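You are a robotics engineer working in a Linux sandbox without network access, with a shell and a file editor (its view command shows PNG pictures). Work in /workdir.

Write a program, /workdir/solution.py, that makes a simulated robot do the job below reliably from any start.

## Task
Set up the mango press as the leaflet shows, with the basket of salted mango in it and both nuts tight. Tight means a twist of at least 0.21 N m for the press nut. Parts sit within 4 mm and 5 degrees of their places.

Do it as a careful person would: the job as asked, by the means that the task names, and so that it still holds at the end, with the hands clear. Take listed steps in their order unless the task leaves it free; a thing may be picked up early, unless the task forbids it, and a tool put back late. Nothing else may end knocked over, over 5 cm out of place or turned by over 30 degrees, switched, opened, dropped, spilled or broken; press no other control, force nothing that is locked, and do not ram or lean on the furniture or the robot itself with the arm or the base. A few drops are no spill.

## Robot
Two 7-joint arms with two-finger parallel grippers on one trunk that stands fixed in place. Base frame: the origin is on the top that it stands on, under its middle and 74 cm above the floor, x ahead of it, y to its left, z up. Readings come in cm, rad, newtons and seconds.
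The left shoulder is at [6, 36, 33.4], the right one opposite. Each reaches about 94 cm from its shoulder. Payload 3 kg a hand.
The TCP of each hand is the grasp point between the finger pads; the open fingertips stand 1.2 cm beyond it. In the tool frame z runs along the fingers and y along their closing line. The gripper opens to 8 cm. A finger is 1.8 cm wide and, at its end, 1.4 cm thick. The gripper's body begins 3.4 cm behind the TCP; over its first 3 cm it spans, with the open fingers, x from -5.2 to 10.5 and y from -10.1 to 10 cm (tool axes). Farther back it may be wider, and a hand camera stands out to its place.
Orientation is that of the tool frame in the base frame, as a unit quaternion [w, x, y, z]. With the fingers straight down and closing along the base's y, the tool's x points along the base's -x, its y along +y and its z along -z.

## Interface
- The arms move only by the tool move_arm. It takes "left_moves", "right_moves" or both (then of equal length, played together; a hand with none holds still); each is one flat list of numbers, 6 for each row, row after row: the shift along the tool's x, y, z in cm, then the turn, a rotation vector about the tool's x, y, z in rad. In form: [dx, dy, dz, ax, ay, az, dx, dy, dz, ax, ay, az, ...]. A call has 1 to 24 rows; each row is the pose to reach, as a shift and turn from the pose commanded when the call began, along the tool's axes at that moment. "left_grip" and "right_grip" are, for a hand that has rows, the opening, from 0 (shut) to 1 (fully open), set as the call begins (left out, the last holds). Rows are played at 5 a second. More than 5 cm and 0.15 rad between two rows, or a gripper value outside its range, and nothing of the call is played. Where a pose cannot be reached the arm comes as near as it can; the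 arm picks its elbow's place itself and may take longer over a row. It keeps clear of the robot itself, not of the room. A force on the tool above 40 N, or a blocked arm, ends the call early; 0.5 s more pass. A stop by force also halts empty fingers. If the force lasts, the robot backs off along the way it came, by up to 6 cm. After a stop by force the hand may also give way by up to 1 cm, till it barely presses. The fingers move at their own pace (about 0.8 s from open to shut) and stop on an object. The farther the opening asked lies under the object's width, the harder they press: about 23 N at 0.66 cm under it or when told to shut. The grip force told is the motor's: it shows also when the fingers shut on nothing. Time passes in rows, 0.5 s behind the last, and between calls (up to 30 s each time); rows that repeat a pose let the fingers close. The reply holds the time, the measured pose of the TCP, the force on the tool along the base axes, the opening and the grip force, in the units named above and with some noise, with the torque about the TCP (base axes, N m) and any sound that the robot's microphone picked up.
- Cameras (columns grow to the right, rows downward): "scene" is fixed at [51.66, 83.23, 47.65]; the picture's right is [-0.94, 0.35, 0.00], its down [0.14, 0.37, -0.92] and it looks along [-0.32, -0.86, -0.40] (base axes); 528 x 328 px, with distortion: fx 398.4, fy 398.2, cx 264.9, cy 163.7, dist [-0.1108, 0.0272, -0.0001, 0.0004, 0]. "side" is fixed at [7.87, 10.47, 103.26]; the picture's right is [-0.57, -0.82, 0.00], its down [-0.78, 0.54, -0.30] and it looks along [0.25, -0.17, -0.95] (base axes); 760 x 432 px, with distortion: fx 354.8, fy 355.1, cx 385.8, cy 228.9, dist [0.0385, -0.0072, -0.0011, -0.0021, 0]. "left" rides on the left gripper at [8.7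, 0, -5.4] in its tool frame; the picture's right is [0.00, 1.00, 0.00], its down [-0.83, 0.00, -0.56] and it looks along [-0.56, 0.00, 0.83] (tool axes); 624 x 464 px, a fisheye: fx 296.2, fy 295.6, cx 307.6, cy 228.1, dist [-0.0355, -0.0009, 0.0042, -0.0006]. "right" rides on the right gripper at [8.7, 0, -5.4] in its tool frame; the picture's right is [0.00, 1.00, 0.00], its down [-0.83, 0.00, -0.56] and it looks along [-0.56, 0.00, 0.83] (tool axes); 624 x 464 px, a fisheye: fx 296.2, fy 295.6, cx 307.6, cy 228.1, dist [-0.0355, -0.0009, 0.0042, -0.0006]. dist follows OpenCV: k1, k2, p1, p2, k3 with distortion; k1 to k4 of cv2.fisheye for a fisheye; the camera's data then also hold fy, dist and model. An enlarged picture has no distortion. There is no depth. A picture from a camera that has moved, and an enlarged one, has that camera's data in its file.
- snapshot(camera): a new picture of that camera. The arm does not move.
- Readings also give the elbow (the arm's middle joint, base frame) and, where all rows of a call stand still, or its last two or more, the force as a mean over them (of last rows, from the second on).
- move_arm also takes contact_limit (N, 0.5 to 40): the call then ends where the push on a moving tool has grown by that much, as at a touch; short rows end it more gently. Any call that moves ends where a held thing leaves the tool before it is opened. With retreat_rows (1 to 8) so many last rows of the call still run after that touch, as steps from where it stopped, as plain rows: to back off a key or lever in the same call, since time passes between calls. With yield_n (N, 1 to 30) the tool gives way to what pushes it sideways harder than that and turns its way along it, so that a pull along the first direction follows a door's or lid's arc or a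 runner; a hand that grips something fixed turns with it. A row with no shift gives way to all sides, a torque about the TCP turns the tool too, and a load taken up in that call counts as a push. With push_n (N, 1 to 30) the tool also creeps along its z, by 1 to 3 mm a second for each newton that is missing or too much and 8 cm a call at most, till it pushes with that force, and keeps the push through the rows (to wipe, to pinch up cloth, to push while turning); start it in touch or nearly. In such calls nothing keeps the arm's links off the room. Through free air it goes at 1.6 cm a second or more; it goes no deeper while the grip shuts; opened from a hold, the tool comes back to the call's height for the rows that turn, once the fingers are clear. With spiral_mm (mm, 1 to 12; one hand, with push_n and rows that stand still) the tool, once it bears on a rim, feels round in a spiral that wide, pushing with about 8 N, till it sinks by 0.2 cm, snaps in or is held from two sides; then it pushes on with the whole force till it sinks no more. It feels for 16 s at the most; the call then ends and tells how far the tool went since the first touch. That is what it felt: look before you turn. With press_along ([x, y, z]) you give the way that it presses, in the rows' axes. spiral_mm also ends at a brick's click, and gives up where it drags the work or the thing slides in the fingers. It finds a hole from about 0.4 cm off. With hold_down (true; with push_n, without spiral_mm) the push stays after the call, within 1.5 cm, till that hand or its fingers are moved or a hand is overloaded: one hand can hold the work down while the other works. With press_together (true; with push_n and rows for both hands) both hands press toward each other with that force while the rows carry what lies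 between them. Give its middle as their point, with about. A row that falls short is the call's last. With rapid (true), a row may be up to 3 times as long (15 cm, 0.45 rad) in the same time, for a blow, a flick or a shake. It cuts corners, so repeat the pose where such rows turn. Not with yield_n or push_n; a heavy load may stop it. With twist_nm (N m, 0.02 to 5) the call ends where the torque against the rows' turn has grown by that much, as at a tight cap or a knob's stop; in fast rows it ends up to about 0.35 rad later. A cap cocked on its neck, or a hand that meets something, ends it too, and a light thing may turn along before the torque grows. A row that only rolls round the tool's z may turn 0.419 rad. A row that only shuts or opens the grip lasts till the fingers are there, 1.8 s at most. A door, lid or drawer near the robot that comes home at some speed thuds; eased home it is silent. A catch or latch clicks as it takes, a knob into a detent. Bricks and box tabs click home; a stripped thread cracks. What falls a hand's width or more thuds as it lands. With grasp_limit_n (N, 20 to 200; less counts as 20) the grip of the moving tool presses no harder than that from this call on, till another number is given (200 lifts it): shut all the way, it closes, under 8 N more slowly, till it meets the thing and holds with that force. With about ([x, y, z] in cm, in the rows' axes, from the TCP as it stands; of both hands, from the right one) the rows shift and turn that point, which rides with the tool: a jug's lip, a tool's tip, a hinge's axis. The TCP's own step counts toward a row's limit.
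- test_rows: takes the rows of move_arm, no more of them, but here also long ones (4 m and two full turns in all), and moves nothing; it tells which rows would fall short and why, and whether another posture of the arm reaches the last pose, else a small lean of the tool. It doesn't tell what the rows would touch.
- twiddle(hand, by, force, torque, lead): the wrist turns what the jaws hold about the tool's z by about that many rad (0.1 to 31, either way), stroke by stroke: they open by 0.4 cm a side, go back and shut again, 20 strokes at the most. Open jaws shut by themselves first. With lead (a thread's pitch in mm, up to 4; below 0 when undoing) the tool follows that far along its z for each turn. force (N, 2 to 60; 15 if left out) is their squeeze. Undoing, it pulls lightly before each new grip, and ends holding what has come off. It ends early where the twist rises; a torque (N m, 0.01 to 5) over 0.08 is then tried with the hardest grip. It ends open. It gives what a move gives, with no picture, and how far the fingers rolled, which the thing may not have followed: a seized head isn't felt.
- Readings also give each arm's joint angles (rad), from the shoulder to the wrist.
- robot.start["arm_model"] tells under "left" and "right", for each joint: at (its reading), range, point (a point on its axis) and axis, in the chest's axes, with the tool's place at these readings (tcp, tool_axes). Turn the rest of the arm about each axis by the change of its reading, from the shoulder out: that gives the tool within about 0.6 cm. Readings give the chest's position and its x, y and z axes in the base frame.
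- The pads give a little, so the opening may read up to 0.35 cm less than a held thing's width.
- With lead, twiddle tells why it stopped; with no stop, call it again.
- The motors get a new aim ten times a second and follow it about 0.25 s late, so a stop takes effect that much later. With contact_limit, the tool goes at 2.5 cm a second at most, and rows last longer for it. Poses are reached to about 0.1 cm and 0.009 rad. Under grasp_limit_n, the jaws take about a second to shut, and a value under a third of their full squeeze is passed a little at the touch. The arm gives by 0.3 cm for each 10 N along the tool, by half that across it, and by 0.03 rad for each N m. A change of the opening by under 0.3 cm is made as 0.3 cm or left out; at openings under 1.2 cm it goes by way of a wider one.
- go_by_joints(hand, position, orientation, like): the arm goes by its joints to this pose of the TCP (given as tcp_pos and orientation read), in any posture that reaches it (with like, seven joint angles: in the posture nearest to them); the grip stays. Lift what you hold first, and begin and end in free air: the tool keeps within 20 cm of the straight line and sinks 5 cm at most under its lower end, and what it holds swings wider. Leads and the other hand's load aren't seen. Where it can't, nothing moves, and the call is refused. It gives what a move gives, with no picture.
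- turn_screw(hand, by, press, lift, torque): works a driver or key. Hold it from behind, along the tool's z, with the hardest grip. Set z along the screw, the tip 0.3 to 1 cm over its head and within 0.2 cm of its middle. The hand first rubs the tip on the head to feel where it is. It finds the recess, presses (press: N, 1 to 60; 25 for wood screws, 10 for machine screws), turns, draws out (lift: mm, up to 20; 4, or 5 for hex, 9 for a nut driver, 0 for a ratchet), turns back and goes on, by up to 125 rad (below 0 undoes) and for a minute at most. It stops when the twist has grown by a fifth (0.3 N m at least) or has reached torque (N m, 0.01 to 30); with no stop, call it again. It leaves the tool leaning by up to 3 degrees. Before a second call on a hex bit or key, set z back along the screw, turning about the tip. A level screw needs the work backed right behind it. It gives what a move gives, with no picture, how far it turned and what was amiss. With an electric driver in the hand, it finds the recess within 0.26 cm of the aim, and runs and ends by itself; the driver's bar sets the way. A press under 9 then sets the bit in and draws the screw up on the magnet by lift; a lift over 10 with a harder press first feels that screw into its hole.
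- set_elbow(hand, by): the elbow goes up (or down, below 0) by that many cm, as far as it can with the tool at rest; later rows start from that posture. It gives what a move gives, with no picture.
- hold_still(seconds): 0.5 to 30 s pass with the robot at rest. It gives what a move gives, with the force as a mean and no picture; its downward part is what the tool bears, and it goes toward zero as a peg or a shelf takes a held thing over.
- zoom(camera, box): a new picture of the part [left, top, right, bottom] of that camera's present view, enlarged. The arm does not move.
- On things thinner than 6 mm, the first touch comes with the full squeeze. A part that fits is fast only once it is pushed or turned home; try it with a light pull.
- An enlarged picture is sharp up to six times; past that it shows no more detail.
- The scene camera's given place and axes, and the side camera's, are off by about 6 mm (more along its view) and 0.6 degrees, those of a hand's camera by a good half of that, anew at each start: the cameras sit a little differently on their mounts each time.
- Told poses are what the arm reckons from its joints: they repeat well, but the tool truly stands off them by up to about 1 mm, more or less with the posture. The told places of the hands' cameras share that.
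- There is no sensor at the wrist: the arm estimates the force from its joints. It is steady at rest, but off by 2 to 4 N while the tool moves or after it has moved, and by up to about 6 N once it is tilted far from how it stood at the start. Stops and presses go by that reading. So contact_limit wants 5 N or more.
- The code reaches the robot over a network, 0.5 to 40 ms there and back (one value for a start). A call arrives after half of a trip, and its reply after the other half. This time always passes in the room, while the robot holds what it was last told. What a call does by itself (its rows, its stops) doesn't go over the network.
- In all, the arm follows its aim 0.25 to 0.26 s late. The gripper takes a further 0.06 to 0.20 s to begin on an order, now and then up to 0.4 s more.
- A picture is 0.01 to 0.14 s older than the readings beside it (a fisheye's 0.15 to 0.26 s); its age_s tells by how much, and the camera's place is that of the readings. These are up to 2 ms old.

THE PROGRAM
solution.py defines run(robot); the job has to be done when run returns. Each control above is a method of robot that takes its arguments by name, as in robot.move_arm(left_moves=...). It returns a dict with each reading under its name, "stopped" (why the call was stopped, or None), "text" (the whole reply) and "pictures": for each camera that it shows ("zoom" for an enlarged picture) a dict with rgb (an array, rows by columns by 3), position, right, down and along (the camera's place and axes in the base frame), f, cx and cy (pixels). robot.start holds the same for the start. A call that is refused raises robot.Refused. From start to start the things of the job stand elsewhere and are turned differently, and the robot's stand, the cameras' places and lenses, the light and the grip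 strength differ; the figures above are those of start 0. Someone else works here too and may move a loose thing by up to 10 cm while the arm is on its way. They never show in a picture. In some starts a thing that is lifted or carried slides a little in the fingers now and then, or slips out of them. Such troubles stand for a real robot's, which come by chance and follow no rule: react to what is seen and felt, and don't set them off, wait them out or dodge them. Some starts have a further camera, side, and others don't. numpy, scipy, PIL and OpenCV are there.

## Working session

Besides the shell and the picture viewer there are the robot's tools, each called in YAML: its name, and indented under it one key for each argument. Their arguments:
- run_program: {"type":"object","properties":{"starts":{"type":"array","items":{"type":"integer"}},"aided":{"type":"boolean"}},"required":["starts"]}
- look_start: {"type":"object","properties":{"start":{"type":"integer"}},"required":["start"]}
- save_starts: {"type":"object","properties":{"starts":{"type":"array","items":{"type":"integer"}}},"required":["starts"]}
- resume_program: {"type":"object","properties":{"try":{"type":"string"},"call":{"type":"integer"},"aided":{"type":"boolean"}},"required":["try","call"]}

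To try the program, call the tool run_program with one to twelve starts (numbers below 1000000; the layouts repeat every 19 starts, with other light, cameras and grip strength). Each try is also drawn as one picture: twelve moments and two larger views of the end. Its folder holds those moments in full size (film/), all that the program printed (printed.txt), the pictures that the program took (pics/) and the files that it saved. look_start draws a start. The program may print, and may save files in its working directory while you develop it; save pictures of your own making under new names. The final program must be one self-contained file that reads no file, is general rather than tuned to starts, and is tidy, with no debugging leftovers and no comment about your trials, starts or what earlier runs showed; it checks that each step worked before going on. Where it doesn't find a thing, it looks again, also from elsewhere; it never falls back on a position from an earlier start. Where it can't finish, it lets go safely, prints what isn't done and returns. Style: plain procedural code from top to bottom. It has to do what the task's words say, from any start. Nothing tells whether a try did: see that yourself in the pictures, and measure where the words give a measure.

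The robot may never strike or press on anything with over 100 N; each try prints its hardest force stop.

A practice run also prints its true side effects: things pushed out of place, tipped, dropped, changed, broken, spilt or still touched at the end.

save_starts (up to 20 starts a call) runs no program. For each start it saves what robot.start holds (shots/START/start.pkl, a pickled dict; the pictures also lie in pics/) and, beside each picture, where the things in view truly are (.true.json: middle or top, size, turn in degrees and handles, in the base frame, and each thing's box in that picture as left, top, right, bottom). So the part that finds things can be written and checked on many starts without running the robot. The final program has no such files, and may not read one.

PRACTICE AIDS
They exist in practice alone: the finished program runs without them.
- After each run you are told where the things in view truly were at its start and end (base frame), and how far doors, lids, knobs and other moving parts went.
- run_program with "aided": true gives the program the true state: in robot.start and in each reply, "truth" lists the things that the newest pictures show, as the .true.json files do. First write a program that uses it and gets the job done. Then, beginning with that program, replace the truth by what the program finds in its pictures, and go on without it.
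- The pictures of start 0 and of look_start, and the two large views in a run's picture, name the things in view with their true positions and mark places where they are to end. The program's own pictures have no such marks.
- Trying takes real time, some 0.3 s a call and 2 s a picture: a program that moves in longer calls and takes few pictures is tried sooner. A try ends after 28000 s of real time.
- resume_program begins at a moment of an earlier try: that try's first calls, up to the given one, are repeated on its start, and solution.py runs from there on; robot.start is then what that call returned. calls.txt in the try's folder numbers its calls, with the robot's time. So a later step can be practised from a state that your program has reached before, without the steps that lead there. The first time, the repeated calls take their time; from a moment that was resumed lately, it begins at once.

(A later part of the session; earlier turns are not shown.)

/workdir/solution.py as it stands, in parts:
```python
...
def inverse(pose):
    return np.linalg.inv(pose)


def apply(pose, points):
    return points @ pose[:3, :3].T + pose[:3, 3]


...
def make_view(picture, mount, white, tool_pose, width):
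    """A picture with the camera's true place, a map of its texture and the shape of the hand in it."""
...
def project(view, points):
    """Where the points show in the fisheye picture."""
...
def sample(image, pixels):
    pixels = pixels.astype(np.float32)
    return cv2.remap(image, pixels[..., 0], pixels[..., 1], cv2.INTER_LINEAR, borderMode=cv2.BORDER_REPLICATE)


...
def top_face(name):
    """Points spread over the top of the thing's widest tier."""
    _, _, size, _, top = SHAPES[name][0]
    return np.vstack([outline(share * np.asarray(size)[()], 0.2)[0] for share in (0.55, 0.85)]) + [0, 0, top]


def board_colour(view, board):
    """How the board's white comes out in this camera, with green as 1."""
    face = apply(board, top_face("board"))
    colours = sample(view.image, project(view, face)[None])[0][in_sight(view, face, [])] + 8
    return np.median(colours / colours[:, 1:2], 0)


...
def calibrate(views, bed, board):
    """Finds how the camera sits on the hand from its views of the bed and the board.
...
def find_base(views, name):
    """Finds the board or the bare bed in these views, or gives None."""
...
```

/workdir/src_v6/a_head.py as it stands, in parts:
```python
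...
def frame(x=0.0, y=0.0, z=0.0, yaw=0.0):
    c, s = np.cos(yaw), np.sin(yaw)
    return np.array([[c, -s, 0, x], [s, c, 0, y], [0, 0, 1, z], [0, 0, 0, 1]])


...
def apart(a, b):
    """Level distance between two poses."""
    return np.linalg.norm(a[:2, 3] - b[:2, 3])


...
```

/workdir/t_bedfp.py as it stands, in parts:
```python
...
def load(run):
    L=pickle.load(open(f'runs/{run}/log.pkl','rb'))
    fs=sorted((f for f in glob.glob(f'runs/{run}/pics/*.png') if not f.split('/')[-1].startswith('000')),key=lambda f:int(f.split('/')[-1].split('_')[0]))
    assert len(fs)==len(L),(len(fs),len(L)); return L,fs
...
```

View /workdir/m.png

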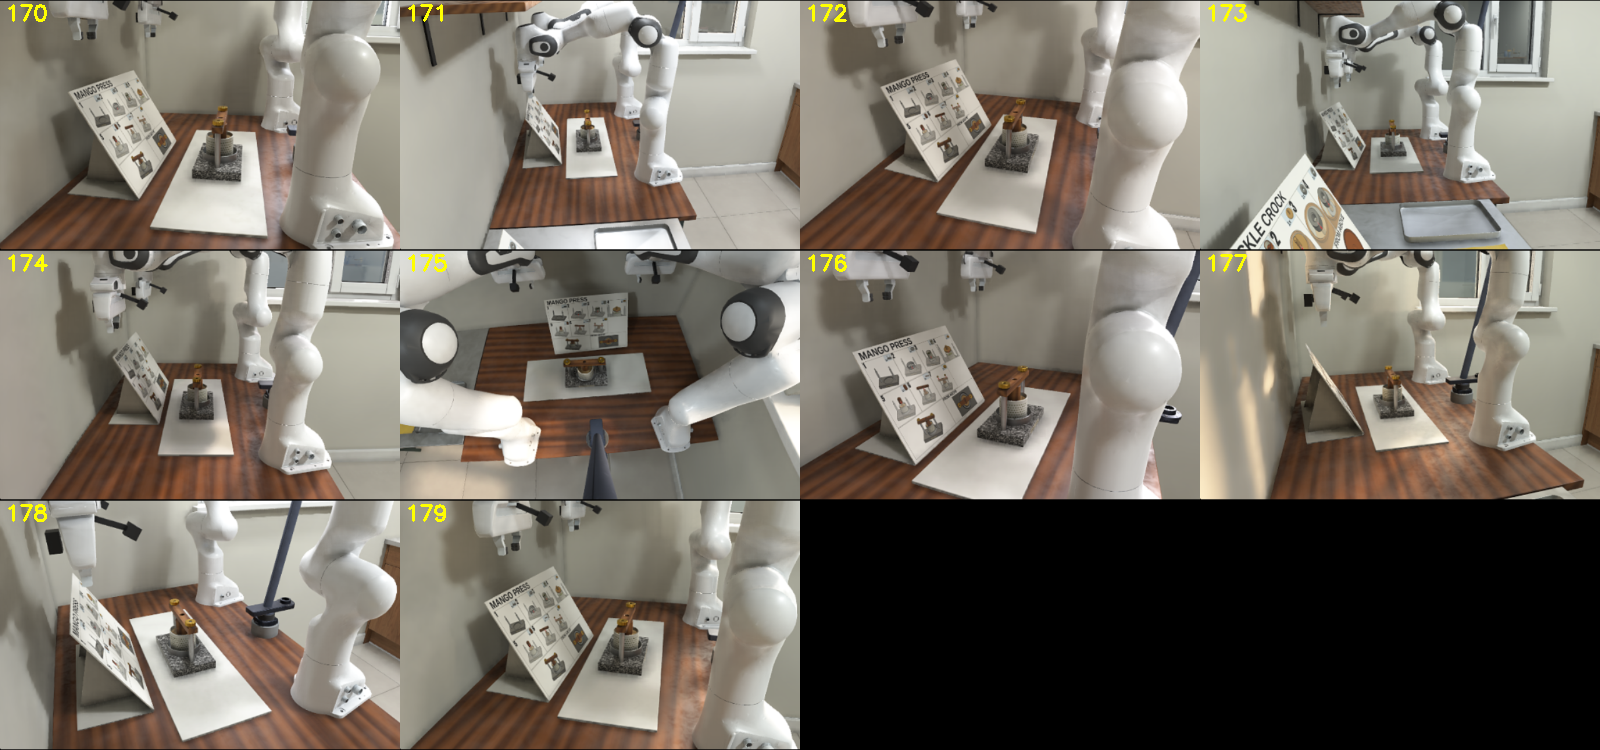

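run_program:
  starts: [180,181,182,183,184,185,186,187,188,189]

```text
start 180: the program ran to its end; ended at 999 s after 583 calls; force stops 0; side effects: none; picture: runs/084_start180/film.png
truly, at the start (base frame, cm): brine dish middle [38.2, 12.8, 2.1], turned -90.0 degrees; mango basket middle [38.8, -26.2, 4.3], turned -90.0 degrees; pressing plate middle [27.5, 13.2, 2.3], turned 171.0 degrees; pressure block middle [38.3, 21.9, 3.5], turned -70.0 degrees; press bar middle [23.8, -28.9, 1.6], turned -90.0 degrees; press nut middle [43.3, -35.7, 1.5], turned -82.0 degrees; press nut middle [31.5, -28.1, 1.5], turned 119.0 degrees; mango press leaflet middle [58.6, 3.4, 13.3], turned -87.0 degrees; press bed middle [33.0, -6.7, 8.6], turned -90.0 degrees; press work board middle [33.0, -6.7, 0.4], turned -90.0 degrees
truly, at the end (base frame, cm): brine dish middle [33.0, -6.5, 4.2], turned -122.0 degrees; mango basket middle [33.0, -6.7, 6.8], turned -60.0 degrees; pressing plate middle [33.0, -6.6, 10.0], turned -164.0 degrees; pressure block middle [33.1, -6.6, 12.0], turned -50.0 degrees; press bar middle [32.9, -6.6, 14.6], turned -90.0 degrees; press nut middle [32.8, -14.4, 16.1], turned 50.0 degrees; press nut middle [33.1, 1.2, 16.1], turned 113.0 degrees; mango press leaflet middle [58.6, 3.4, 13.3], turned -87.0 degrees
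The mango press is set up, and both nuts are tight.

start 181: the program ran to its end; ended at 1068 s after 622 calls; force stops 0; side effects: none; picture: runs/084_start181/film.png
truly, at the start (base frame, cm): brine dish middle [38.2, 22.8, 2.1], turned -90.0 degrees; mango basket middle [38.8, -16.2, 4.3], turned -90.0 degrees; pressing plate middle [26.7, 23.2, 2.3], turned -23.0 degrees; pressure block middle [31.5, 33.4, 3.5], turned 51.0 degrees; press bar middle [23.8, -18.9, 1.6], turned -90.0 degrees; press nut middle [39.4, -23.5, 1.5], turned -87.0 degrees; press nut middle [34.3, -27.3, 1.5], turned 17.0 degrees; mango press leaflet middle [60.9, -3.4, 13.3], turned -92.0 degrees; press bed middle [33.0, 3.3, 8.6], turned -90.0 degrees; press work board middle [33.0, 3.3, 0.4], turned -90.0 degrees
truly, at the end (base frame, cm): brine dish middle [32.9, 3.2, 4.2], turned -123.0 degrees; mango basket middle [32.9, 3.3, 6.8], turned -90.0 degrees; pressing plate middle [32.8, 3.3, 10.0], turned -8.0 degrees; pressure block middle [32.8, 3.2, 12.0], turned 61.0 degrees; press bar middle [32.8, 3.3, 14.6], turned -91.0 degrees; press nut middle [33.0, 11.1, 16.1], turned -25.0 degrees; press nut middle [32.7, -4.5, 16.1], turned -1.0 degrees; mango press leaflet middle [60.9, -3.4, 13.3], turned -92.0 degrees
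Trying the plate again: the plate has been moved.
The mango press is set up, and both nuts are tight.

start 182: the program ran to its end; ended at 1075 s after 597 calls; force stops 0; side effects: none; picture: runs/084_start182/film.png
truly, at the start (base frame, cm): brine dish middle [38.2, 22.8, 2.1], turned -90.0 degrees; mango basket middle [38.8, -16.2, 4.3], turned -90.0 degrees; pressing plate middle [21.6, 28.7, 2.3], turned -34.0 degrees; pressure block middle [35.7, 32.5, 3.5], turned 153.0 degrees; press bar middle [23.8, -18.9, 1.6], turned -90.0 degrees; press nut middle [37.7, -23.8, 1.5], turned -67.0 degrees; press nut middle [30.5, -25.7, 1.5], turned -90.0 degrees; mango press leaflet middle [58.7, 5.7, 13.3], turned -96.0 degrees
truly, at the end (base frame, cm): brine dish middle [33.0, 3.3, 4.2], turned -123.0 degrees; mango basket middle [33.1, 3.3, 6.8], turned -89.0 degrees; pressing plate middle [33.1, 3.3, 10.0], turned -39.0 degrees; pressure block middle [33.1, 3.3, 12.0], turned 147.0 degrees; press bar middle [33.0, 3.3, 14.6], turned -90.0 degrees; press nut middle [33.1, 11.1, 16.1], turned -21.0 degrees; press nut middle [32.9, -4.5, 16.1], turned -106.0 degrees; mango press leaflet middle [58.7, 5.7, 13.3], turned -96.0 degrees
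The mango press is set up, and both nuts are tight.

start 183: the program ran to its end; ended at 1062 s after 663 calls; force stops 0; side effects: none; picture: runs/084_start183/film.png
truly, at the start (base frame, cm): brine dish middle [38.2, 22.8, 2.1], turned -90.0 degrees; mango basket middle [38.8, -16.2, 4.3], turned -90.0 degrees; pressing plate middle [23.4, 20.7, 2.3], turned -173.0 degrees; pressure block middle [35.0, 33.3, 3.5], turned 157.0 degrees; press bar middle [21.7, -26.1, 1.6], turned -48.0 degrees; press nut middle [23.9, -10.8, 1.5], turned 155.0 degrees; press nut middle [39.2, -25.6, 1.5], turned 177.0 degrees; mango press leaflet middle [58.2, 11.3, 13.3], turned -93.0 degrees; press bed middle [33.0, 3.3, 8.6], turned -90.0 degrees
truly, at the end (base frame, cm): brine dish middle [33.0, 3.3, 4.2], turned -122.0 degrees; mango basket middle [33.1, 3.2, 6.8], turned -90.0 degrees; pressing plate middle [33.1, 3.3, 10.0], turned -149.0 degrees; pressure block middle [33.1, 3.2, 12.0], turned 167.0 degrees; press bar middle [33.0, 3.2, 14.6], turned -91.0 degrees; press nut middle [32.8, -4.5, 16.1], turned -171.0 degrees; press nut middle [33.1, 11.1, 16.1], turned -125.0 degrees; mango press leaflet middle [58.2, 11.3, 13.3], turned -93.0 degrees
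Trying the bar again: the bar had to be put in the open first.
The mango press is set up, and both nuts are tight.

start 184: the program ran to its end; ended at 967 s after 586 calls; force stops 0; side effects: none; picture: runs/084_start184/film.png
truly, at the start (base frame, cm): brine dish middle [33.2, 22.8, 2.1], turned -90.0 degrees; mango basket middle [33.8, -16.2, 4.3], turned -90.0 degrees; pressing plate middle [21.0, 21.8, 2.3], turned -90.0 degrees; pressure block middle [32.0, 32.7, 3.5], turned -116.0 degrees; press bar middle [18.8, -18.9, 1.6], turned -90.0 degrees; press nut middle [33.3, -26.8, 1.5], turned 42.0 degrees; press nut middle [17.1, -2.5, 1.5], turned -106.0 degrees; mango press leaflet middle [53.8, -7.9, 13.3], turned -89.0 degrees; press bed middle [28.0, 3.3, 8.6], turned -90.0 degrees; press work board middle [28.0, 3.3, 0.4], turned -90.0 degrees
truly, at the end (base frame, cm): brine dish middle [27.9, 3.2, 4.2], turned -122.0 degrees; mango basket middle [27.9, 3.2, 6.8], turned -63.0 degrees; pressing plate middle [27.9, 3.1, 10.0], turned -66.0 degrees; pressure block middle [27.8, 3.1, 12.0], turned -122.0 degrees; press bar middle [27.9, 3.2, 14.6], turned -91.0 degrees; press nut middle [28.0, 11.0, 16.1], turned -41.0 degrees; press nut middle [27.8, -4.6, 16.1], turned -54.0 degrees; mango press leaflet middle [53.8, -7.9, 13.3], turned -89.0 degrees
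The mango press is set up, and both nuts are tight.

start 185: the program ran to its end; ended at 104 s after 87 calls; force stops 0; side effects: none; picture: runs/084_start185/film.png
truly, at the start (base frame, cm): brine dish middle [38.2, 22.8, 2.1], turned -90.0 degrees; mango basket middle [37.4, -14.4, 4.3], turned -169.0 degrees; pressing plate middle [21.8, 23.0, 2.3], turned 33.0 degrees; pressure block middle [21.2, 13.2, 3.5], turned -68.0 degrees; press bar middle [23.8, -18.9, 1.6], turned -90.0 degrees; press nut middle [30.0, -13.2, 1.5], turned -90.0 degrees; press nut middle [36.2, -24.8, 1.5], turned 2.0 degrees; mango press leaflet middle [60.2, 10.0, 13.3], turned -89.0 degrees
truly, at the end (base frame, cm): brine dish middle [38.2, 22.8, 2.1], turned -90.0 degrees; mango basket middle [37.4, -14.4, 4.3], turned -169.0 degrees; pressing plate middle [21.8, 23.0, 2.3], turned 33.0 degrees; pressure block middle [21.2, 13.2, 3.5], turned -68.0 degrees; press bar middle [23.8, -18.9, 1.6], turned -90.0 degrees; press nut middle [30.0, -13.2, 1.5], turned -90.0 degrees; press nut middle [36.2, -24.8, 1.5], turned 2.0 degrees; mango press leaflet middle [60.2, 10.0, 13.3], turned -89.0 degrees
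Stopped: the press bed was not found. Not done: dish, basket, plate, block, bar, nut, nut.

start 186: the program ran to its end; ended at 1047 s after 617 calls; force stops 0; side effects: none; picture: runs/084_start186/film.png
truly, at the start (base frame, cm): brine dish middle [33.2, 17.8, 2.1], turned -90.0 degrees; mango basket middle [33.8, -21.2, 4.3], turned -90.0 degrees; pressing plate middle [21.0, 16.8, 2.3], turned -90.0 degrees; pressure block middle [20.0, 24.3, 3.5], turned -76.0 degrees; press bar middle [18.8, -23.9, 1.6], turned -90.0 degrees; press nut middle [18.0, 1.6, 1.5], turned 104.0 degrees; press nut middle [24.5, -32.1, 1.5], turned 87.0 degrees; mango press leaflet middle [55.2, 6.1, 13.3], turned -89.0 degrees
truly, at the end (base frame, cm): brine dish middle [28.2, -1.6, 4.2], turned -123.0 degrees; mango basket middle [28.1, -1.6, 6.8], turned -63.0 degrees; pressing plate middle [28.2, -1.7, 10.0], turned -66.0 degrees; pressure block middle [28.2, -1.7, 12.0], turned -80.0 degrees; press bar middle [28.1, -1.7, 14.6], turned -92.0 degrees; press nut middle [27.9, -9.4, 16.1], turned 28.0 degrees; press nut middle [28.3, 6.2, 16.1], turned 69.0 degrees; mango press leaflet middle [55.2, 6.1, 13.3], turned -89.0 degrees
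Trying the block again: while lifting the block: stopped in row 5 (right hand): the held thing left the tool.
The mango press is set up, and both nuts are tight.

start 187: the program ran to its end; ended at 1013 s after 602 calls; force stops 0; side effects: none; picture: runs/084_start187/film.png
truly, at the start (base frame, cm): brine dish middle [38.4, 22.0, 2.1], turned 11.0 degrees; mango basket middle [38.8, -16.2, 4.3], turned -90.0 degrees; pressing plate middle [23.4, 21.2, 2.3], turned -5.0 degrees; pressure block middle [21.9, 10.6, 3.5], turned 175.0 degrees; press bar middle [23.8, -18.9, 1.6], turned -90.0 degrees; press nut middle [30.0, -13.2, 1.5], turned -90.0 degrees; press nut middle [29.8, -21.4, 1.5], turned -150.0 degrees; mango press leaflet middle [60.6, -4.4, 13.3], turned -91.0 degrees; press bed middle [33.0, 3.3, 8.6], turned -90.0 degrees
truly, at the end (base frame, cm): brine dish middle [32.9, 3.2, 4.2], turned -65.0 degrees; mango basket middle [32.8, 3.3, 6.8], turned -63.0 degrees; pressing plate middle [32.8, 3.2, 10.0], turned 4.0 degrees; pressure block middle [32.7, 3.2, 12.0], turned -137.0 degrees; press bar middle [32.8, 3.3, 14.6], turned -90.0 degrees; press nut middle [32.9, 11.1, 16.1], turned -91.0 degrees; press nut middle [32.8, -4.5, 16.1], turned -170.0 degrees; mango press leaflet middle [60.6, -4.4, 13.3], turned -91.0 degrees
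The mango press is set up, and both nuts are tight.

start 188: the program ran to its end; ended at 1165 s after 666 calls; force stops 0; side effects: none; picture: runs/084_start188/film.png
truly, at the start (base frame, cm): brine dish middle [33.2, 12.8, 2.1], turned -90.0 degrees; mango basket middle [33.8, -26.2, 4.3], turned -90.0 degrees; pressing plate middle [17.0, 18.1, 2.3], turned -179.0 degrees; pressure block middle [32.9, 23.5, 3.5], turned 46.0 degrees; press bar middle [18.8, -28.9, 1.6], turned -90.0 degrees; press nut middle [23.7, -26.8, 1.5], turned -123.0 degrees; press nut middle [23.4, -32.7, 1.5], turned -110.0 degrees; mango press leaflet middle [54.1, -7.9, 13.3], turned -91.0 degrees; press bed middle [28.0, -6.7, 8.6], turned -90.0 degrees; press work board middle [28.0, -6.7, 0.4], turned -90.0 degrees
truly, at the end (base frame, cm): brine dish middle [28.0, -6.6, 4.2], turned -105.0 degrees; mango basket middle [27.9, -6.7, 6.8], turned -62.0 degrees; pressing plate middle [28.0, -6.7, 10.0], turned 175.0 degrees; pressure block middle [28.0, -6.7, 12.0], turned 55.0 degrees; press bar middle [28.0, -6.6, 14.6], turned 89.0 degrees; press nut middle [28.1, 1.1, 16.1], turned -165.0 degrees; press nut middle [27.8, -14.4, 16.1], turned -65.0 degrees; mango press leaflet middle [54.1, -7.9, 13.3], turned -91.0 degrees
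Trying the block again: the block has been moved.
Trying the bar again: the bar had to be put in the open first.
Trying the nut again: while reaching for the nut: the arm fell short.
The mango press is set up, and both nuts are tight.

start 189: the program ran to its end; ended at 1099 s after 648 calls; force stops 0; side effects: none; picture: runs/084_start189/film.png
truly, at the start (base frame, cm): brine dish middle [33.2, 27.8, 2.1], turned -90.0 degrees; mango basket middle [33.7, -9.5, 4.3], turned -111.0 degrees; pressing plate middle [22.2, 24.8, 2.3], turned -76.0 degrees; pressure block middle [31.6, 37.1, 3.5], turned -137.0 degrees; press bar middle [17.3, -17.4, 1.6], turned 109.0 degrees; press nut middle [25.0, -12.5, 1.5], turned -75.0 degrees; press nut middle [31.4, -22.1, 1.5], turned 158.0 degrees; mango press leaflet middle [55.3, 9.6, 13.3], turned -90.0 degrees; press bed middle [28.0, 8.3, 8.6], turned -90.0 degrees; press work board middle [28.0, 8.3, 0.4], turned -90.0 degrees
truly, at the end (base frame, cm): brine dish middle [27.9, 8.4, 4.2], turned -77.0 degrees; mango basket middle [27.8, 8.3, 6.8], turned -35.0 degrees; pressing plate middle [27.9, 8.3, 10.0], turned -38.0 degrees; pressure block middle [28.0, 8.3, 12.0], turned -145.0 degrees; press bar middle [28.0, 8.2, 14.6], turned 90.0 degrees; press nut middle [28.0, 16.1, 16.1], turned -76.0 degrees; press nut middle [27.9, 0.5, 16.1], turned 144.0 degrees; mango press leaflet middle [55.3, 9.6, 13.3], turned -90.0 degrees
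Trying the block again: while lifting the block: stopped in row 5 (right hand): the held thing left the tool.
Trying the block again: while lifting the block: stopped in row 4 (right hand): the held thing left the tool.
The mango press is set up, and both nuts are tight.
```

```bash
cd /workdir; ls runs/084_start185/pics | grep png | tr '\n' ' '; cat un.py; python3 - <<'E'
import cv2,glob,numpy as np
fs=[f for f in sorted(glob.glob('runs/084_start185/pics/*.png')) if '/000' not in f][:8]
t=[]
for f in fs:
    im=cv2.resize(cv2.imread(f),(416,309)); cv2.putText(im,f.split('/')[-1],(5,20),0,.6,(0,255,255),2); t.append(im)
cv2.imwrite('m.png',np.vstack([np.hstack(t[:4]),np.hstack(t[4:])]))
E
```

```text
000_left.png 000_right.png 000_scene.png 000_side.png 006_left.png 008_right.png 022_right.png 027_right.png 033_right.png 039_left.png 041_right.png 052_right.png 060_right.png 066_right.png 072_left.png 074_right.png 088_right.png 093_right.png 099_right.png """views from an unaided run's pictures"""
import ds,json,glob,os,numpy as np,cv2
globals().update(ds.src('a_head','b_arm','c_vision','d_job'))
def told(p):
    T=np.eye(4); T[:3]=np.column_stack([p[k] for k in("right","down","along","position")]); return T
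def getpic(f):
    j=json.load(open(f[:-4]+'.json')); j['rgb']=cv2.imread(f)[:,:,::-1].copy(); return j
_l=ds.load('runs/048_start88'); CAM={l['hand']:inverse(l['tool'])@told(l['pic']) for l in _l[:2]}
def setup(run):
    F=sorted(f for f in glob.glob(f'runs/{run}/pics/*.png') if not os.path.basename(f).startswith('000'))
    job=Record(mount={h:np.eye(4) for h in HANDS},white={h:np.ones(3) for h in HANDS},built=[],loose=[],upset=None)
    def V(f,w=8):
        if not f.endswith('png'): f=glob.glob(f'runs/{run}/pics/{f}_*.png')[0]
        h='left' if 'left' in f else 'right'; p=getpic(f); return make_view(p,job.mount[h],job.white[h],told(p)@inverse(CAM[h]),w)
    S=[V(f) for f in F[:2]]; job.board=find_base(S,'board')
    for h,v in zip(HANDS,S): job.white[h]=v.white=board_colour(v,job.board)
    job.bed=find_base(S,'bed')
    for h,v,fs in (('right',S[1],F[2:5]),('left',S[0],F[5:8])):
        job.mount[h],job.bed,job.board,s=calibrate([v]+[V(f) for f in fs],job.bed,job.board)
    return job,V
def seat(name,y=0): return frame(0,y,PARTS[name].seat-BOARD_TOP,90*DEG)
r2=lambda a:np.round(a,2).tolist()
```

View /workdir/m.png

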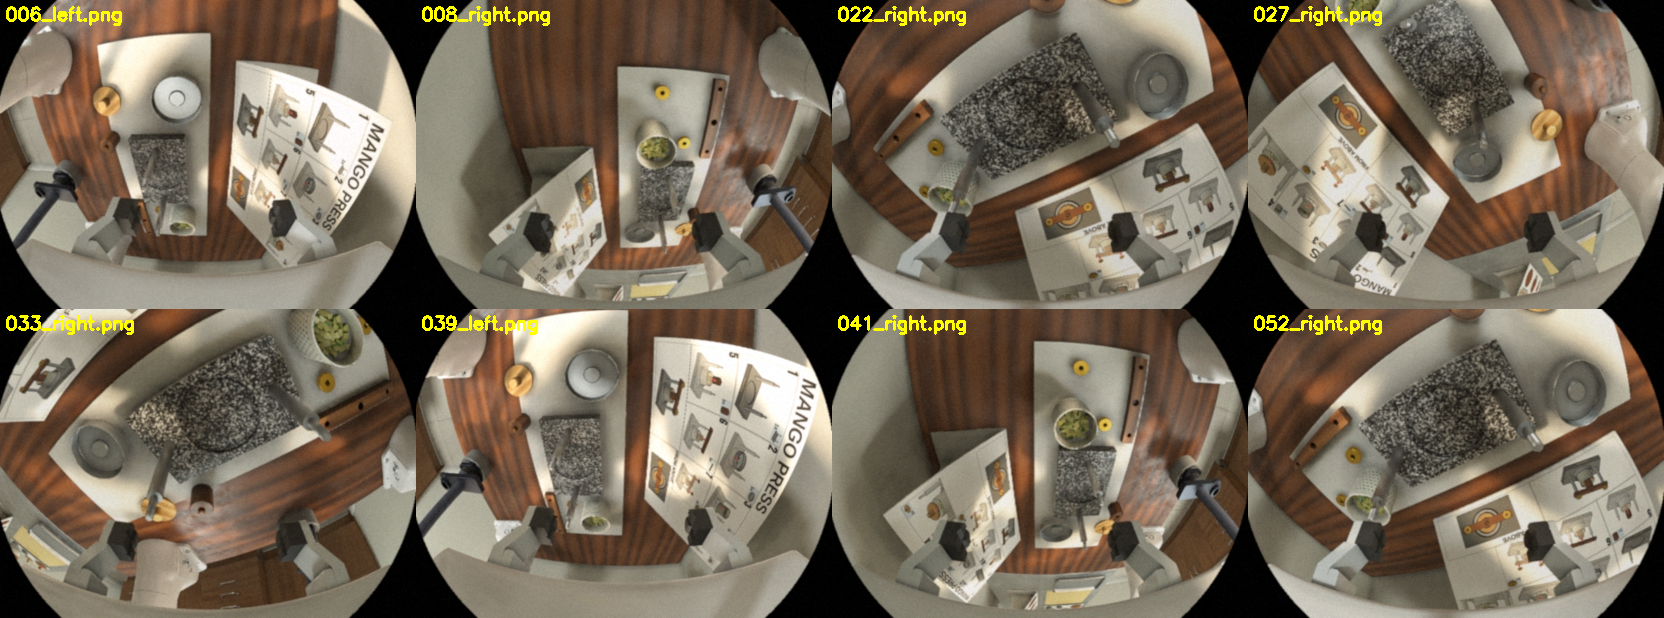

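```bash
cd /workdir && cat > t_cal2.py <<'E'
import json,glob,os,sys,pickle,numpy as np,cv2
from multiprocessing import Pool
import solution as S
cv2.setNumThreads(1)
def told(p):
    T=np.eye(4); T[:3]=np.column_stack([p[k] for k in("right","down","along","position")]); return T
def getpic(f):
    j=json.load(open(f[:-4]+'.json')); j['rgb']=cv2.imread(f)[:,:,::-1].copy(); return j
_l=pickle.load(open('runs/082_start41/log.pkl','rb')); CAM={l['hand']:S.inverse(l['tool'])@told(l['pic']) for l in _l[:2]}
r2=lambda a:np.round(a,2).tolist()
def one(d):
    F=sorted((f for f in glob.glob(d+'/pics/*.png') if '/000' not in f),key=lambda f:int(os.path.basename(f).split('_')[0]))
    def V(f):
        h='left' if 'left' in f else 'right'; p=getpic(f); return S.make_view(p,np.eye(4),np.ones(3),told(p)@S.inverse(CAM[h]),8)
    vs=[V(f) for f in F[:2]]; board=S.find_base(vs,'board')
    for v in vs: v.white=S.board_colour(v,board)
    bed=S.find_base(vs,'bed'); out=[d[-12:]]
    for h,v,fs in (('right',vs[1],F[2:5]),('left',vs[0],F[5:8])):
        if not all(h in f for f in fs): continue
        m,bed,board,s=S.calibrate([v]+[V(f) for f in fs],bed,board)
        face=S.apply(board,S.top_face('board')); n=np.percentile(S.sample(v.busy,S.project(v,face)[None])[0],40)
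        out+=[h[0],'sup',r2(s),'grain',round(float(n),4),'bed',r2(bed[:2,3])]
    return out
if __name__=='__main__':
    for o in Pool().map(one,[d for a in sys.argv[1:] for d in sorted(glob.glob(f'runs/{a}*'))],1): print(*o)
E
time OMP_NUM_THREADS=1 OPENBLAS_NUM_THREADS=1 python3 t_cal2.py 084 083 082 080
```

```text
084_start180 r sup 0.72 grain 0.0149 bed [32.99, -6.57] l sup 0.68 grain 0.0145 bed [33.06, -6.6]
084_start181 r sup 0.69 grain 0.0116 bed [33.04, 3.36] l sup 0.7 grain 0.0129 bed [32.9, 3.3]
084_start182 r sup 0.65 grain 0.0146 bed [33.01, 3.37] l sup 0.66 grain 0.0155 bed [32.99, 3.21]
084_start183 r sup 0.68 grain 0.0119 bed [33.02, 3.4] l sup 0.67 grain 0.0096 bed [33.1, 3.29]
084_start184 r sup 0.69 grain 0.0207 bed [27.9, 3.3] l sup 0.69 grain 0.0122 bed [27.9, 3.31]
084_start185 r sup 0.5 grain 0.0159 bed [33.1, 4.96]
084_start186 r sup 0.69 grain 0.0197 bed [28.04, -1.75] l sup 0.7 grain 0.02 bed [27.98, -1.76]
084_start187 r sup 0.63 grain 0.0147 bed [32.94, 3.25] l sup 0.69 grain 0.014 bed [32.89, 3.34]
084_start188 r sup 0.69 grain 0.0148 bed [28.06, -6.59] l sup 0.68 grain 0.0148 bed [28.01, -6.82]
084_start189 r sup 0.63 grain 0.0128 bed [28.0, 8.26] l sup 0.69 grain 0.0107 bed [27.93, 8.21]
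083_start170 r sup 0.63 grain 0.0145 bed [28.07, 8.24] l sup 0.7 grain 0.0111 bed [27.98, 8.19]
083_start171 r sup 0.67 grain 0.0064 bed [33.07, 3.37] l sup 0.71 grain 0.0109 bed [33.08, 3.25]
083_start172 r sup 0.69 grain 0.0161 bed [33.04, 3.36] l sup 0.68 grain 0.0134 bed [32.93, 3.25]
083_start173 r sup 0.71 grain 0.02 bed [33.08, -1.72] l sup 0.68 grain 0.0136 bed [32.96, -1.8]
083_start174 r sup 0.62 grain 0.0221 bed [32.92, 3.3] l sup 0.63 grain 0.0164 bed [32.93, 3.43]
083_start175 r sup 0.68 grain 0.0171 bed [33.1, 3.38] l sup 0.67 grain 0.0133 bed [33.05, 3.22]
083_start176 r sup 0.68 grain 0.0161 bed [32.98, 3.44] l sup 0.69 grain 0.0131 bed [33.08, 3.26]
083_start177 r sup 0.69 grain 0.0154 bed [33.03, 3.3] l sup 0.66 grain 0.0153 bed [32.94, 3.32]
083_start178 r sup 0.62 grain 0.0177 bed [33.02, 3.37] l sup 0.68 grain 0.0109 bed [33.06, 3.31]
083_start179 r sup 0.69 grain 0.0147 bed [33.05, 3.35] l sup 0.66 grain 0.0127 bed [32.93, 3.27]
082_start144 r sup 0.67 grain 0.0176 bed [33.01, 3.44] l sup 0.68 grain 0.0149 bed [33.04, 3.29]
082_start155 r sup 0.69 grain 0.0235 bed [33.03, 3.29] l sup 0.67 grain 0.0188 bed [32.83, 3.26]
082_start158 r sup 0.71 grain 0.0173 bed [32.98, 3.3] l sup 0.72 grain 0.011 bed [32.94, 3.31]
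/082_start41 r sup 0.7 grain 0.0248 bed [32.94, 3.37] l sup 0.69 grain 0.016 bed [32.87, 3.4]
080_start157 r sup 0.66 grain 0.0121 bed [33.1, 3.32] l sup 0.7 grain 0.0104 bed [33.02, 3.17]
/080_start20 r sup 0.65 grain 0.0148 bed [33.02, 3.24] l sup 0.69 grain 0.0157 bed [32.96, 3.35]
/080_start34 r sup 0.71 grain 0.0233 bed [28.01, -1.64] l sup 0.68 grain 0.0217 bed [27.99, -1.72]
real	0m35.150s
user	1m5.386s
sys	0m0.530s
```

```bash
cd /workdir && python3 - <<'E'
s=open('t_cal2.py').read()
a=s.index("        m,bed,board,s="); b=s.index("    return out")
s=s[:a]+'''        views=[v]+[V(f) for f in fs]
        for x in views: x.white=v.white
        near=S.find_base(views[1:],'bed')
        fits=[S.calibrate(views,g,board) for g in (bed,near) if g is not None]
        m,b2,bo2,s=max(fits,key=lambda f:f[3])
        out+=[h[0],'far',r2((bed-b2)[:2,3]),'board',r2((board-bo2)[:2,3])] if h=='right' else ['| l']
        out+=['near',None if near is None else r2((near-b2)[:2,3]),r2([f[3] for f in fits])]; bed,board=b2,bo2
    out+=[r2(bed[:2,3])]
'''+s[b:]
open('t_cal3.py','w').write(s.replace("d[-12:]","d[-3:]"))
E
OMP_NUM_THREADS=1 OPENBLAS_NUM_THREADS=1 python3 t_cal3.py 084 083 082 080
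```

```text
180 r far [-0.08, -0.53] board [-0.05, -0.47] near [-0.32, 0.01] [0.72, 0.72] | l near [0.24, 0.34] [0.68, 0.68] [33.06, -6.6]
181 r far [0.36, 0.07] board [0.41, 0.08] near [0.02, 0.35] [0.69, 0.69] | l near [-0.46, 0.1] [0.7, 0.7] [32.9, 3.3]
182 r far [0.16, 0.58] board [0.24, 0.73] near [0.36, 0.14] [0.65, 0.65] | l near [-0.71, 0.01] [0.66, 0.66] [32.98, 3.21]
183 r far [-0.25, -0.34] board [-0.08, 0.11] near [0.1, 0.06] [0.68, 0.68] | l near [0.21, 0.13] [0.67, 0.67] [33.1, 3.29]
184 r far [-0.2, -0.11] board [-0.19, 0.03] near [-0.01, -0.12] [0.69, 0.69] | l near [0.11, 0.07] [0.69, 0.69] [27.9, 3.3]
185 r far [0.25, 1.81] board [-0.25, 0.03] near [0.53, 0.08] [0.5, 0.63] [33.05, 3.24]
186 r far [-0.25, 0.11] board [-0.3, 0.06] near [-0.39, 0.18] [0.69, 0.7] | l near [-0.04, -0.11] [0.7, 0.7] [27.98, -1.76]
187 r far [0.17, -0.01] board [-0.04, -0.18] near [0.63, -0.05] [0.63, 0.62] | l near [0.14, 0.23] [0.69, 0.69] [32.89, 3.34]
188 r far [0.05, -0.57] board [0.23, -0.13] near [-0.03, -0.11] [0.69, 0.69] | l near [-0.24, -0.04] [0.68, 0.68] [28.01, -6.82]
189 r far [-0.27, 0.07] board [-0.34, 0.11] near [0.14, -0.3] [0.63, 0.63] | l near [0.08, -0.09] [0.69, 0.69] [27.93, 8.21]
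170 r far [-0.07, -0.41] board [-0.05, -0.32] near [-0.32, 0.0] [0.63, 0.63] | l near [0.25, 0.16] [0.7, 0.7] [27.98, 8.19]
171 r far [-0.46, -0.52] board [-0.19, -0.03] near None [0.67] | l near [0.09, -0.19] [0.71, 0.7] [33.08, 3.25]
172 r far [-0.67, -0.01] board [-0.61, 0.23] near [-0.23, -0.02] [0.69, 0.7] | l near [-0.02, -0.47] [0.68, 0.67] [32.93, 3.25]
173 r far [-0.2, -0.23] board [-0.22, -0.22] near [-0.39, -0.3] [0.71, 0.71] | l near [0.2, -0.08] [0.68, 0.68] [32.96, -1.8]
174 r far [-0.13, -0.06] board [-0.18, -0.18] near [-0.29, -0.12] [0.62, 0.62] | l near None [0.63] [32.93, 3.43]
175 r far [-0.65, 0.14] board [-0.65, 0.22] near [-0.23, -0.34] [0.68, 0.68] | l near [-0.05, -0.35] [0.67, 0.67] [33.05, 3.22]
176 r far [-0.6, -0.33] board [-0.46, 0.06] near [-0.35, 0.03] [0.68, 0.68] | l near [0.26, -0.11] [0.69, 0.69] [33.08, 3.25]
177 r far [-0.24, 0.07] board [-0.25, -0.07] near [-0.36, -0.03] [0.69, 0.69] | l near [-0.09, -0.01] [0.66, 0.66] [32.94, 3.32]
178 r far [-0.48, -0.31] board [-0.44, -0.29] near [-0.12, -0.45] [0.62, 0.61] | l near [0.4, -0.29] [0.68, 0.68] [33.06, 3.31]
179 r far [-0.41, -0.08] board [-0.36, -0.03] near [0.06, 0.11] [0.69, 0.7] | l near [0.06, -0.15] [0.66, 0.66] [32.93, 3.27]
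144 r far [0.17, -0.01] board [0.09, -0.19] near [0.9, 0.0] [0.67, 0.58] | l near [0.03, -0.15] [0.68, 0.68] [33.04, 3.29]
155 r far [0.42, -0.0] board [0.37, -0.14] near [0.32, -0.44] [0.69, 0.69] | l near [-0.25, 0.6] [0.67, 0.59] [32.83, 3.26]
158 r far [-0.44, -0.14] board [-0.5, -0.09] near [0.11, -0.01] [0.71, 0.71] | l near [0.18, -0.21] [0.72, 0.72] [32.94, 3.31]
t41 r far [-0.5, 0.43] board [-0.5, 0.36] near [0.01, -0.05] [0.7, 0.7] | l near [-0.01, -0.34] [0.69, 0.69] [32.87, 3.4]
157 r far [-0.01, -0.01] board [-0.13, -0.15] near [-0.43, 0.02] [0.66, 0.66] | l near [-0.0, -0.05] [0.7, 0.7] [33.02, 3.17]
t20 r far [-0.05, 0.5] board [-0.24, 0.16] near [-0.17, -0.19] [0.65, 0.65] | l near [0.12, 0.03] [0.69, 0.69] [32.96, 3.35]
t34 r far [0.19, -0.32] board [0.19, -0.32] near [0.12, -0.23] [0.71, 0.71] | l near [0.17, 0.12] [0.68, 0.68] [27.99, -1.72]
```

```bash
cd /workdir && python3 - <<'E'
s=open('t_cal2.py').read()
a=s.index("        m,bed,board,s="); b=s.index("    return out")
s=s[:a]+'''        views=[v]+[V(f) for f in fs]
        import time; t0=time.process_time()
        grid=lambda bed:max((S.calibrate(views,bed@S.frame(x,y),board) for x,y in S.product((-0.7,0,0.7),range(-2,3))),key=lambda f:f[3])
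        m,b2,bo2,s=grid(bed); dt=time.process_time()-t0; m0,b0,_,s0=S.calibrate(views,bed,board)
        out+=['|',h[0],r2([s0,s]),'dbed',r2(S.apart(b0,b2)),'dcam',r2(np.linalg.norm((m-m0)[:3,3]))]
        if h=='right':
            P=[grid(b2@S.frame(x,y,0,a)) for x,y,a in ((0.9,2.4,0.02),(-0.9,-2.4,-0.02),(0.35,-1.5,0.03))]
            out+=['perturbed',r2([p[3] for p in P]),r2([S.apart(p[1],b2) for p in P]),f'{dt:.1f}s']
        bed,board=b2,bo2
    out+=[r2(bed[:2,3])]
'''+s[b:]
open('t_cal3.py','w').write(s.replace("d[-12:]","d[-3:]"))
E
OMP_NUM_THREADS=1 OPENBLAS_NUM_THREADS=1 python3 t_cal3.py 084 083 082 080
```

```text
180 | r [0.72, 0.72] dbed 0.0 dcam 0.0 perturbed [0.72, 0.72, 0.72] [0.0, 0.0, 0.0] 2.4s | l [0.68, 0.68] dbed 0.0 dcam 0.0 [33.06, -6.6]
181 | r [0.69, 0.69] dbed 0.0 dcam 0.0 perturbed [0.69, 0.69, 0.69] [0.01, 0.0, 0.01] 2.4s | l [0.7, 0.7] dbed 0.0 dcam 0.0 [32.9, 3.3]
182 | r [0.65, 0.65] dbed 0.0 dcam 0.0 perturbed [0.65, 0.65, 0.65] [0.0, 0.01, 0.01] 2.4s | l [0.66, 0.68] dbed 0.01 dcam 0.02 [33.0, 3.2]
183 | r [0.68, 0.68] dbed 0.0 dcam 0.0 perturbed [0.68, 0.68, 0.68] [0.0, 0.0, 0.0] 2.4s | l [0.67, 0.67] dbed 0.0 dcam 0.0 [33.1, 3.29]
184 | r [0.69, 0.69] dbed 0.0 dcam 0.0 perturbed [0.69, 0.69, 0.69] [0.0, 0.0, 0.01] 2.5s | l [0.69, 0.69] dbed 0.0 dcam 0.0 [27.9, 3.3]
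185 | r [0.5, 0.64] dbed 1.72 dcam 0.05 perturbed [0.64, 0.64, 0.64] [0.0, 0.0, 0.01] 2.5s [33.05, 3.24]
186 | r [0.69, 0.7] dbed 0.0 dcam 0.0 perturbed [0.7, 0.69, 0.7] [0.0, 0.0, 0.01] 2.4s | l [0.7, 0.7] dbed 0.0 dcam 0.0 [27.98, -1.76]
187 | r [0.63, 0.63] dbed 0.0 dcam 0.0 perturbed [0.62, 0.62, 0.62] [0.0, 0.01, 0.0] 2.3s | l [0.69, 0.69] dbed 0.0 dcam 0.01 [32.89, 3.34]
188 | r [0.69, 0.69] dbed 0.01 dcam 0.01 perturbed [0.69, 0.69, 0.69] [0.0, 0.0, 0.0] 2.4s | l [0.68, 0.68] dbed 0.0 dcam 0.0 [28.01, -6.82]
189 | r [0.63, 0.63] dbed 0.0 dcam 0.0 perturbed [0.64, 0.63, 0.63] [0.0, 0.0, 0.0] 2.4s | l [0.69, 0.69] dbed 0.0 dcam 0.0 [27.93, 8.21]
170 | r [0.63, 0.63] dbed 0.01 dcam 0.01 perturbed [0.63, 0.63, 0.63] [0.0, 0.01, 0.0] 2.3s | l [0.7, 0.7] dbed 0.0 dcam 0.0 [27.98, 8.19]
171 | r [0.67, 0.67] dbed 0.01 dcam 0.01 perturbed [0.67, 0.67, 0.67] [0.02, 0.01, 0.01] 2.4s | l [0.71, 0.71] dbed 0.0 dcam 0.0 [33.08, 3.25]
172 | r [0.69, 0.7] dbed 0.0 dcam 0.01 perturbed [0.69, 0.69, 0.7] [0.0, 0.0, 0.0] 2.4s | l [0.68, 0.68] dbed 0.0 dcam 0.0 [32.93, 3.25]
173 | r [0.71, 0.71] dbed 0.0 dcam 0.0 perturbed [0.71, 0.71, 0.71] [0.0, 0.0, 0.01] 2.5s | l [0.68, 0.68] dbed 0.0 dcam 0.0 [32.96, -1.8]
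174 | r [0.62, 0.62] dbed 0.0 dcam 0.0 perturbed [0.62, 0.62, 0.62] [0.0, 0.01, 0.02] 2.5s | l [0.63, 0.63] dbed 0.0 dcam 0.0 [32.93, 3.43]
175 | r [0.68, 0.68] dbed 0.02 dcam 0.02 perturbed [0.68, 0.68, 0.68] [0.01, 0.0, 0.02] 2.5s | l [0.67, 0.67] dbed 0.0 dcam 0.0 [33.04, 3.22]
176 | r [0.68, 0.68] dbed 0.0 dcam 0.0 perturbed [0.68, 0.68, 0.68] [0.0, 0.0, 0.0] 2.3s | l [0.69, 0.69] dbed 0.0 dcam 0.01 [33.08, 3.26]
177 | r [0.69, 0.69] dbed 0.0 dcam 0.0 perturbed [0.69, 0.69, 0.69] [0.0, 0.0, 0.0] 2.3s | l [0.65, 0.66] dbed 0.0 dcam 0.0 [32.94, 3.32]
178 | r [0.62, 0.64] dbed 0.05 dcam 0.06 perturbed [0.63, 0.64, 0.62] [0.08, 0.01, 0.1] 2.4s | l [0.68, 0.68] dbed 0.0 dcam 0.0 [33.06, 3.31]
179 | r [0.69, 0.69] dbed 0.0 dcam 0.0 perturbed [0.69, 0.69, 0.69] [0.0, 0.0, 0.0] 2.4s | l [0.66, 0.66] dbed 0.0 dcam 0.0 [32.93, 3.27]
144 | r [0.67, 0.67] dbed 0.0 dcam 0.0 perturbed [0.67, 0.67, 0.67] [0.01, 0.02, 0.01] 2.4s | l [0.68, 0.69] dbed 0.0 dcam 0.0 [33.05, 3.29]
155 | r [0.69, 0.69] dbed 0.0 dcam 0.0 perturbed [0.7, 0.69, 0.69] [0.0, 0.02, 0.01] 2.4s | l [0.67, 0.67] dbed 0.0 dcam 0.0 [32.83, 3.26]
158 | r [0.71, 0.71] dbed 0.01 dcam 0.01 perturbed [0.71, 0.71, 0.71] [0.0, 0.0, 0.0] 2.3s | l [0.72, 0.72] dbed 0.0 dcam 0.0 [32.94, 3.31]
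t41 | r [0.7, 0.7] dbed 0.01 dcam 0.02 perturbed [0.7, 0.7, 0.7] [0.0, 0.01, 0.02] 2.3s | l [0.69, 0.69] dbed 0.0 dcam 0.0 [32.87, 3.41]
157 | r [0.66, 0.66] dbed 0.0 dcam 0.0 perturbed [0.66, 0.66, 0.66] [0.0, 0.0, 0.0] 2.5s | l [0.7, 0.7] dbed 0.0 dcam 0.0 [33.02, 3.17]
t20 | r [0.65, 0.65] dbed 0.0 dcam 0.0 perturbed [0.65, 0.65, 0.65] [0.0, 0.0, 0.01] 2.5s | l [0.69, 0.69] dbed 0.0 dcam 0.0 [32.96, 3.35]
t34 | r [0.71, 0.71] dbed 0.0 dcam 0.0 perturbed [0.71, 0.71, 0.71] [0.0, 0.0, 0.0] 2.4s | l [0.68, 0.68] dbed 0.0 dcam 0.0 [27.99, -1.72]
```

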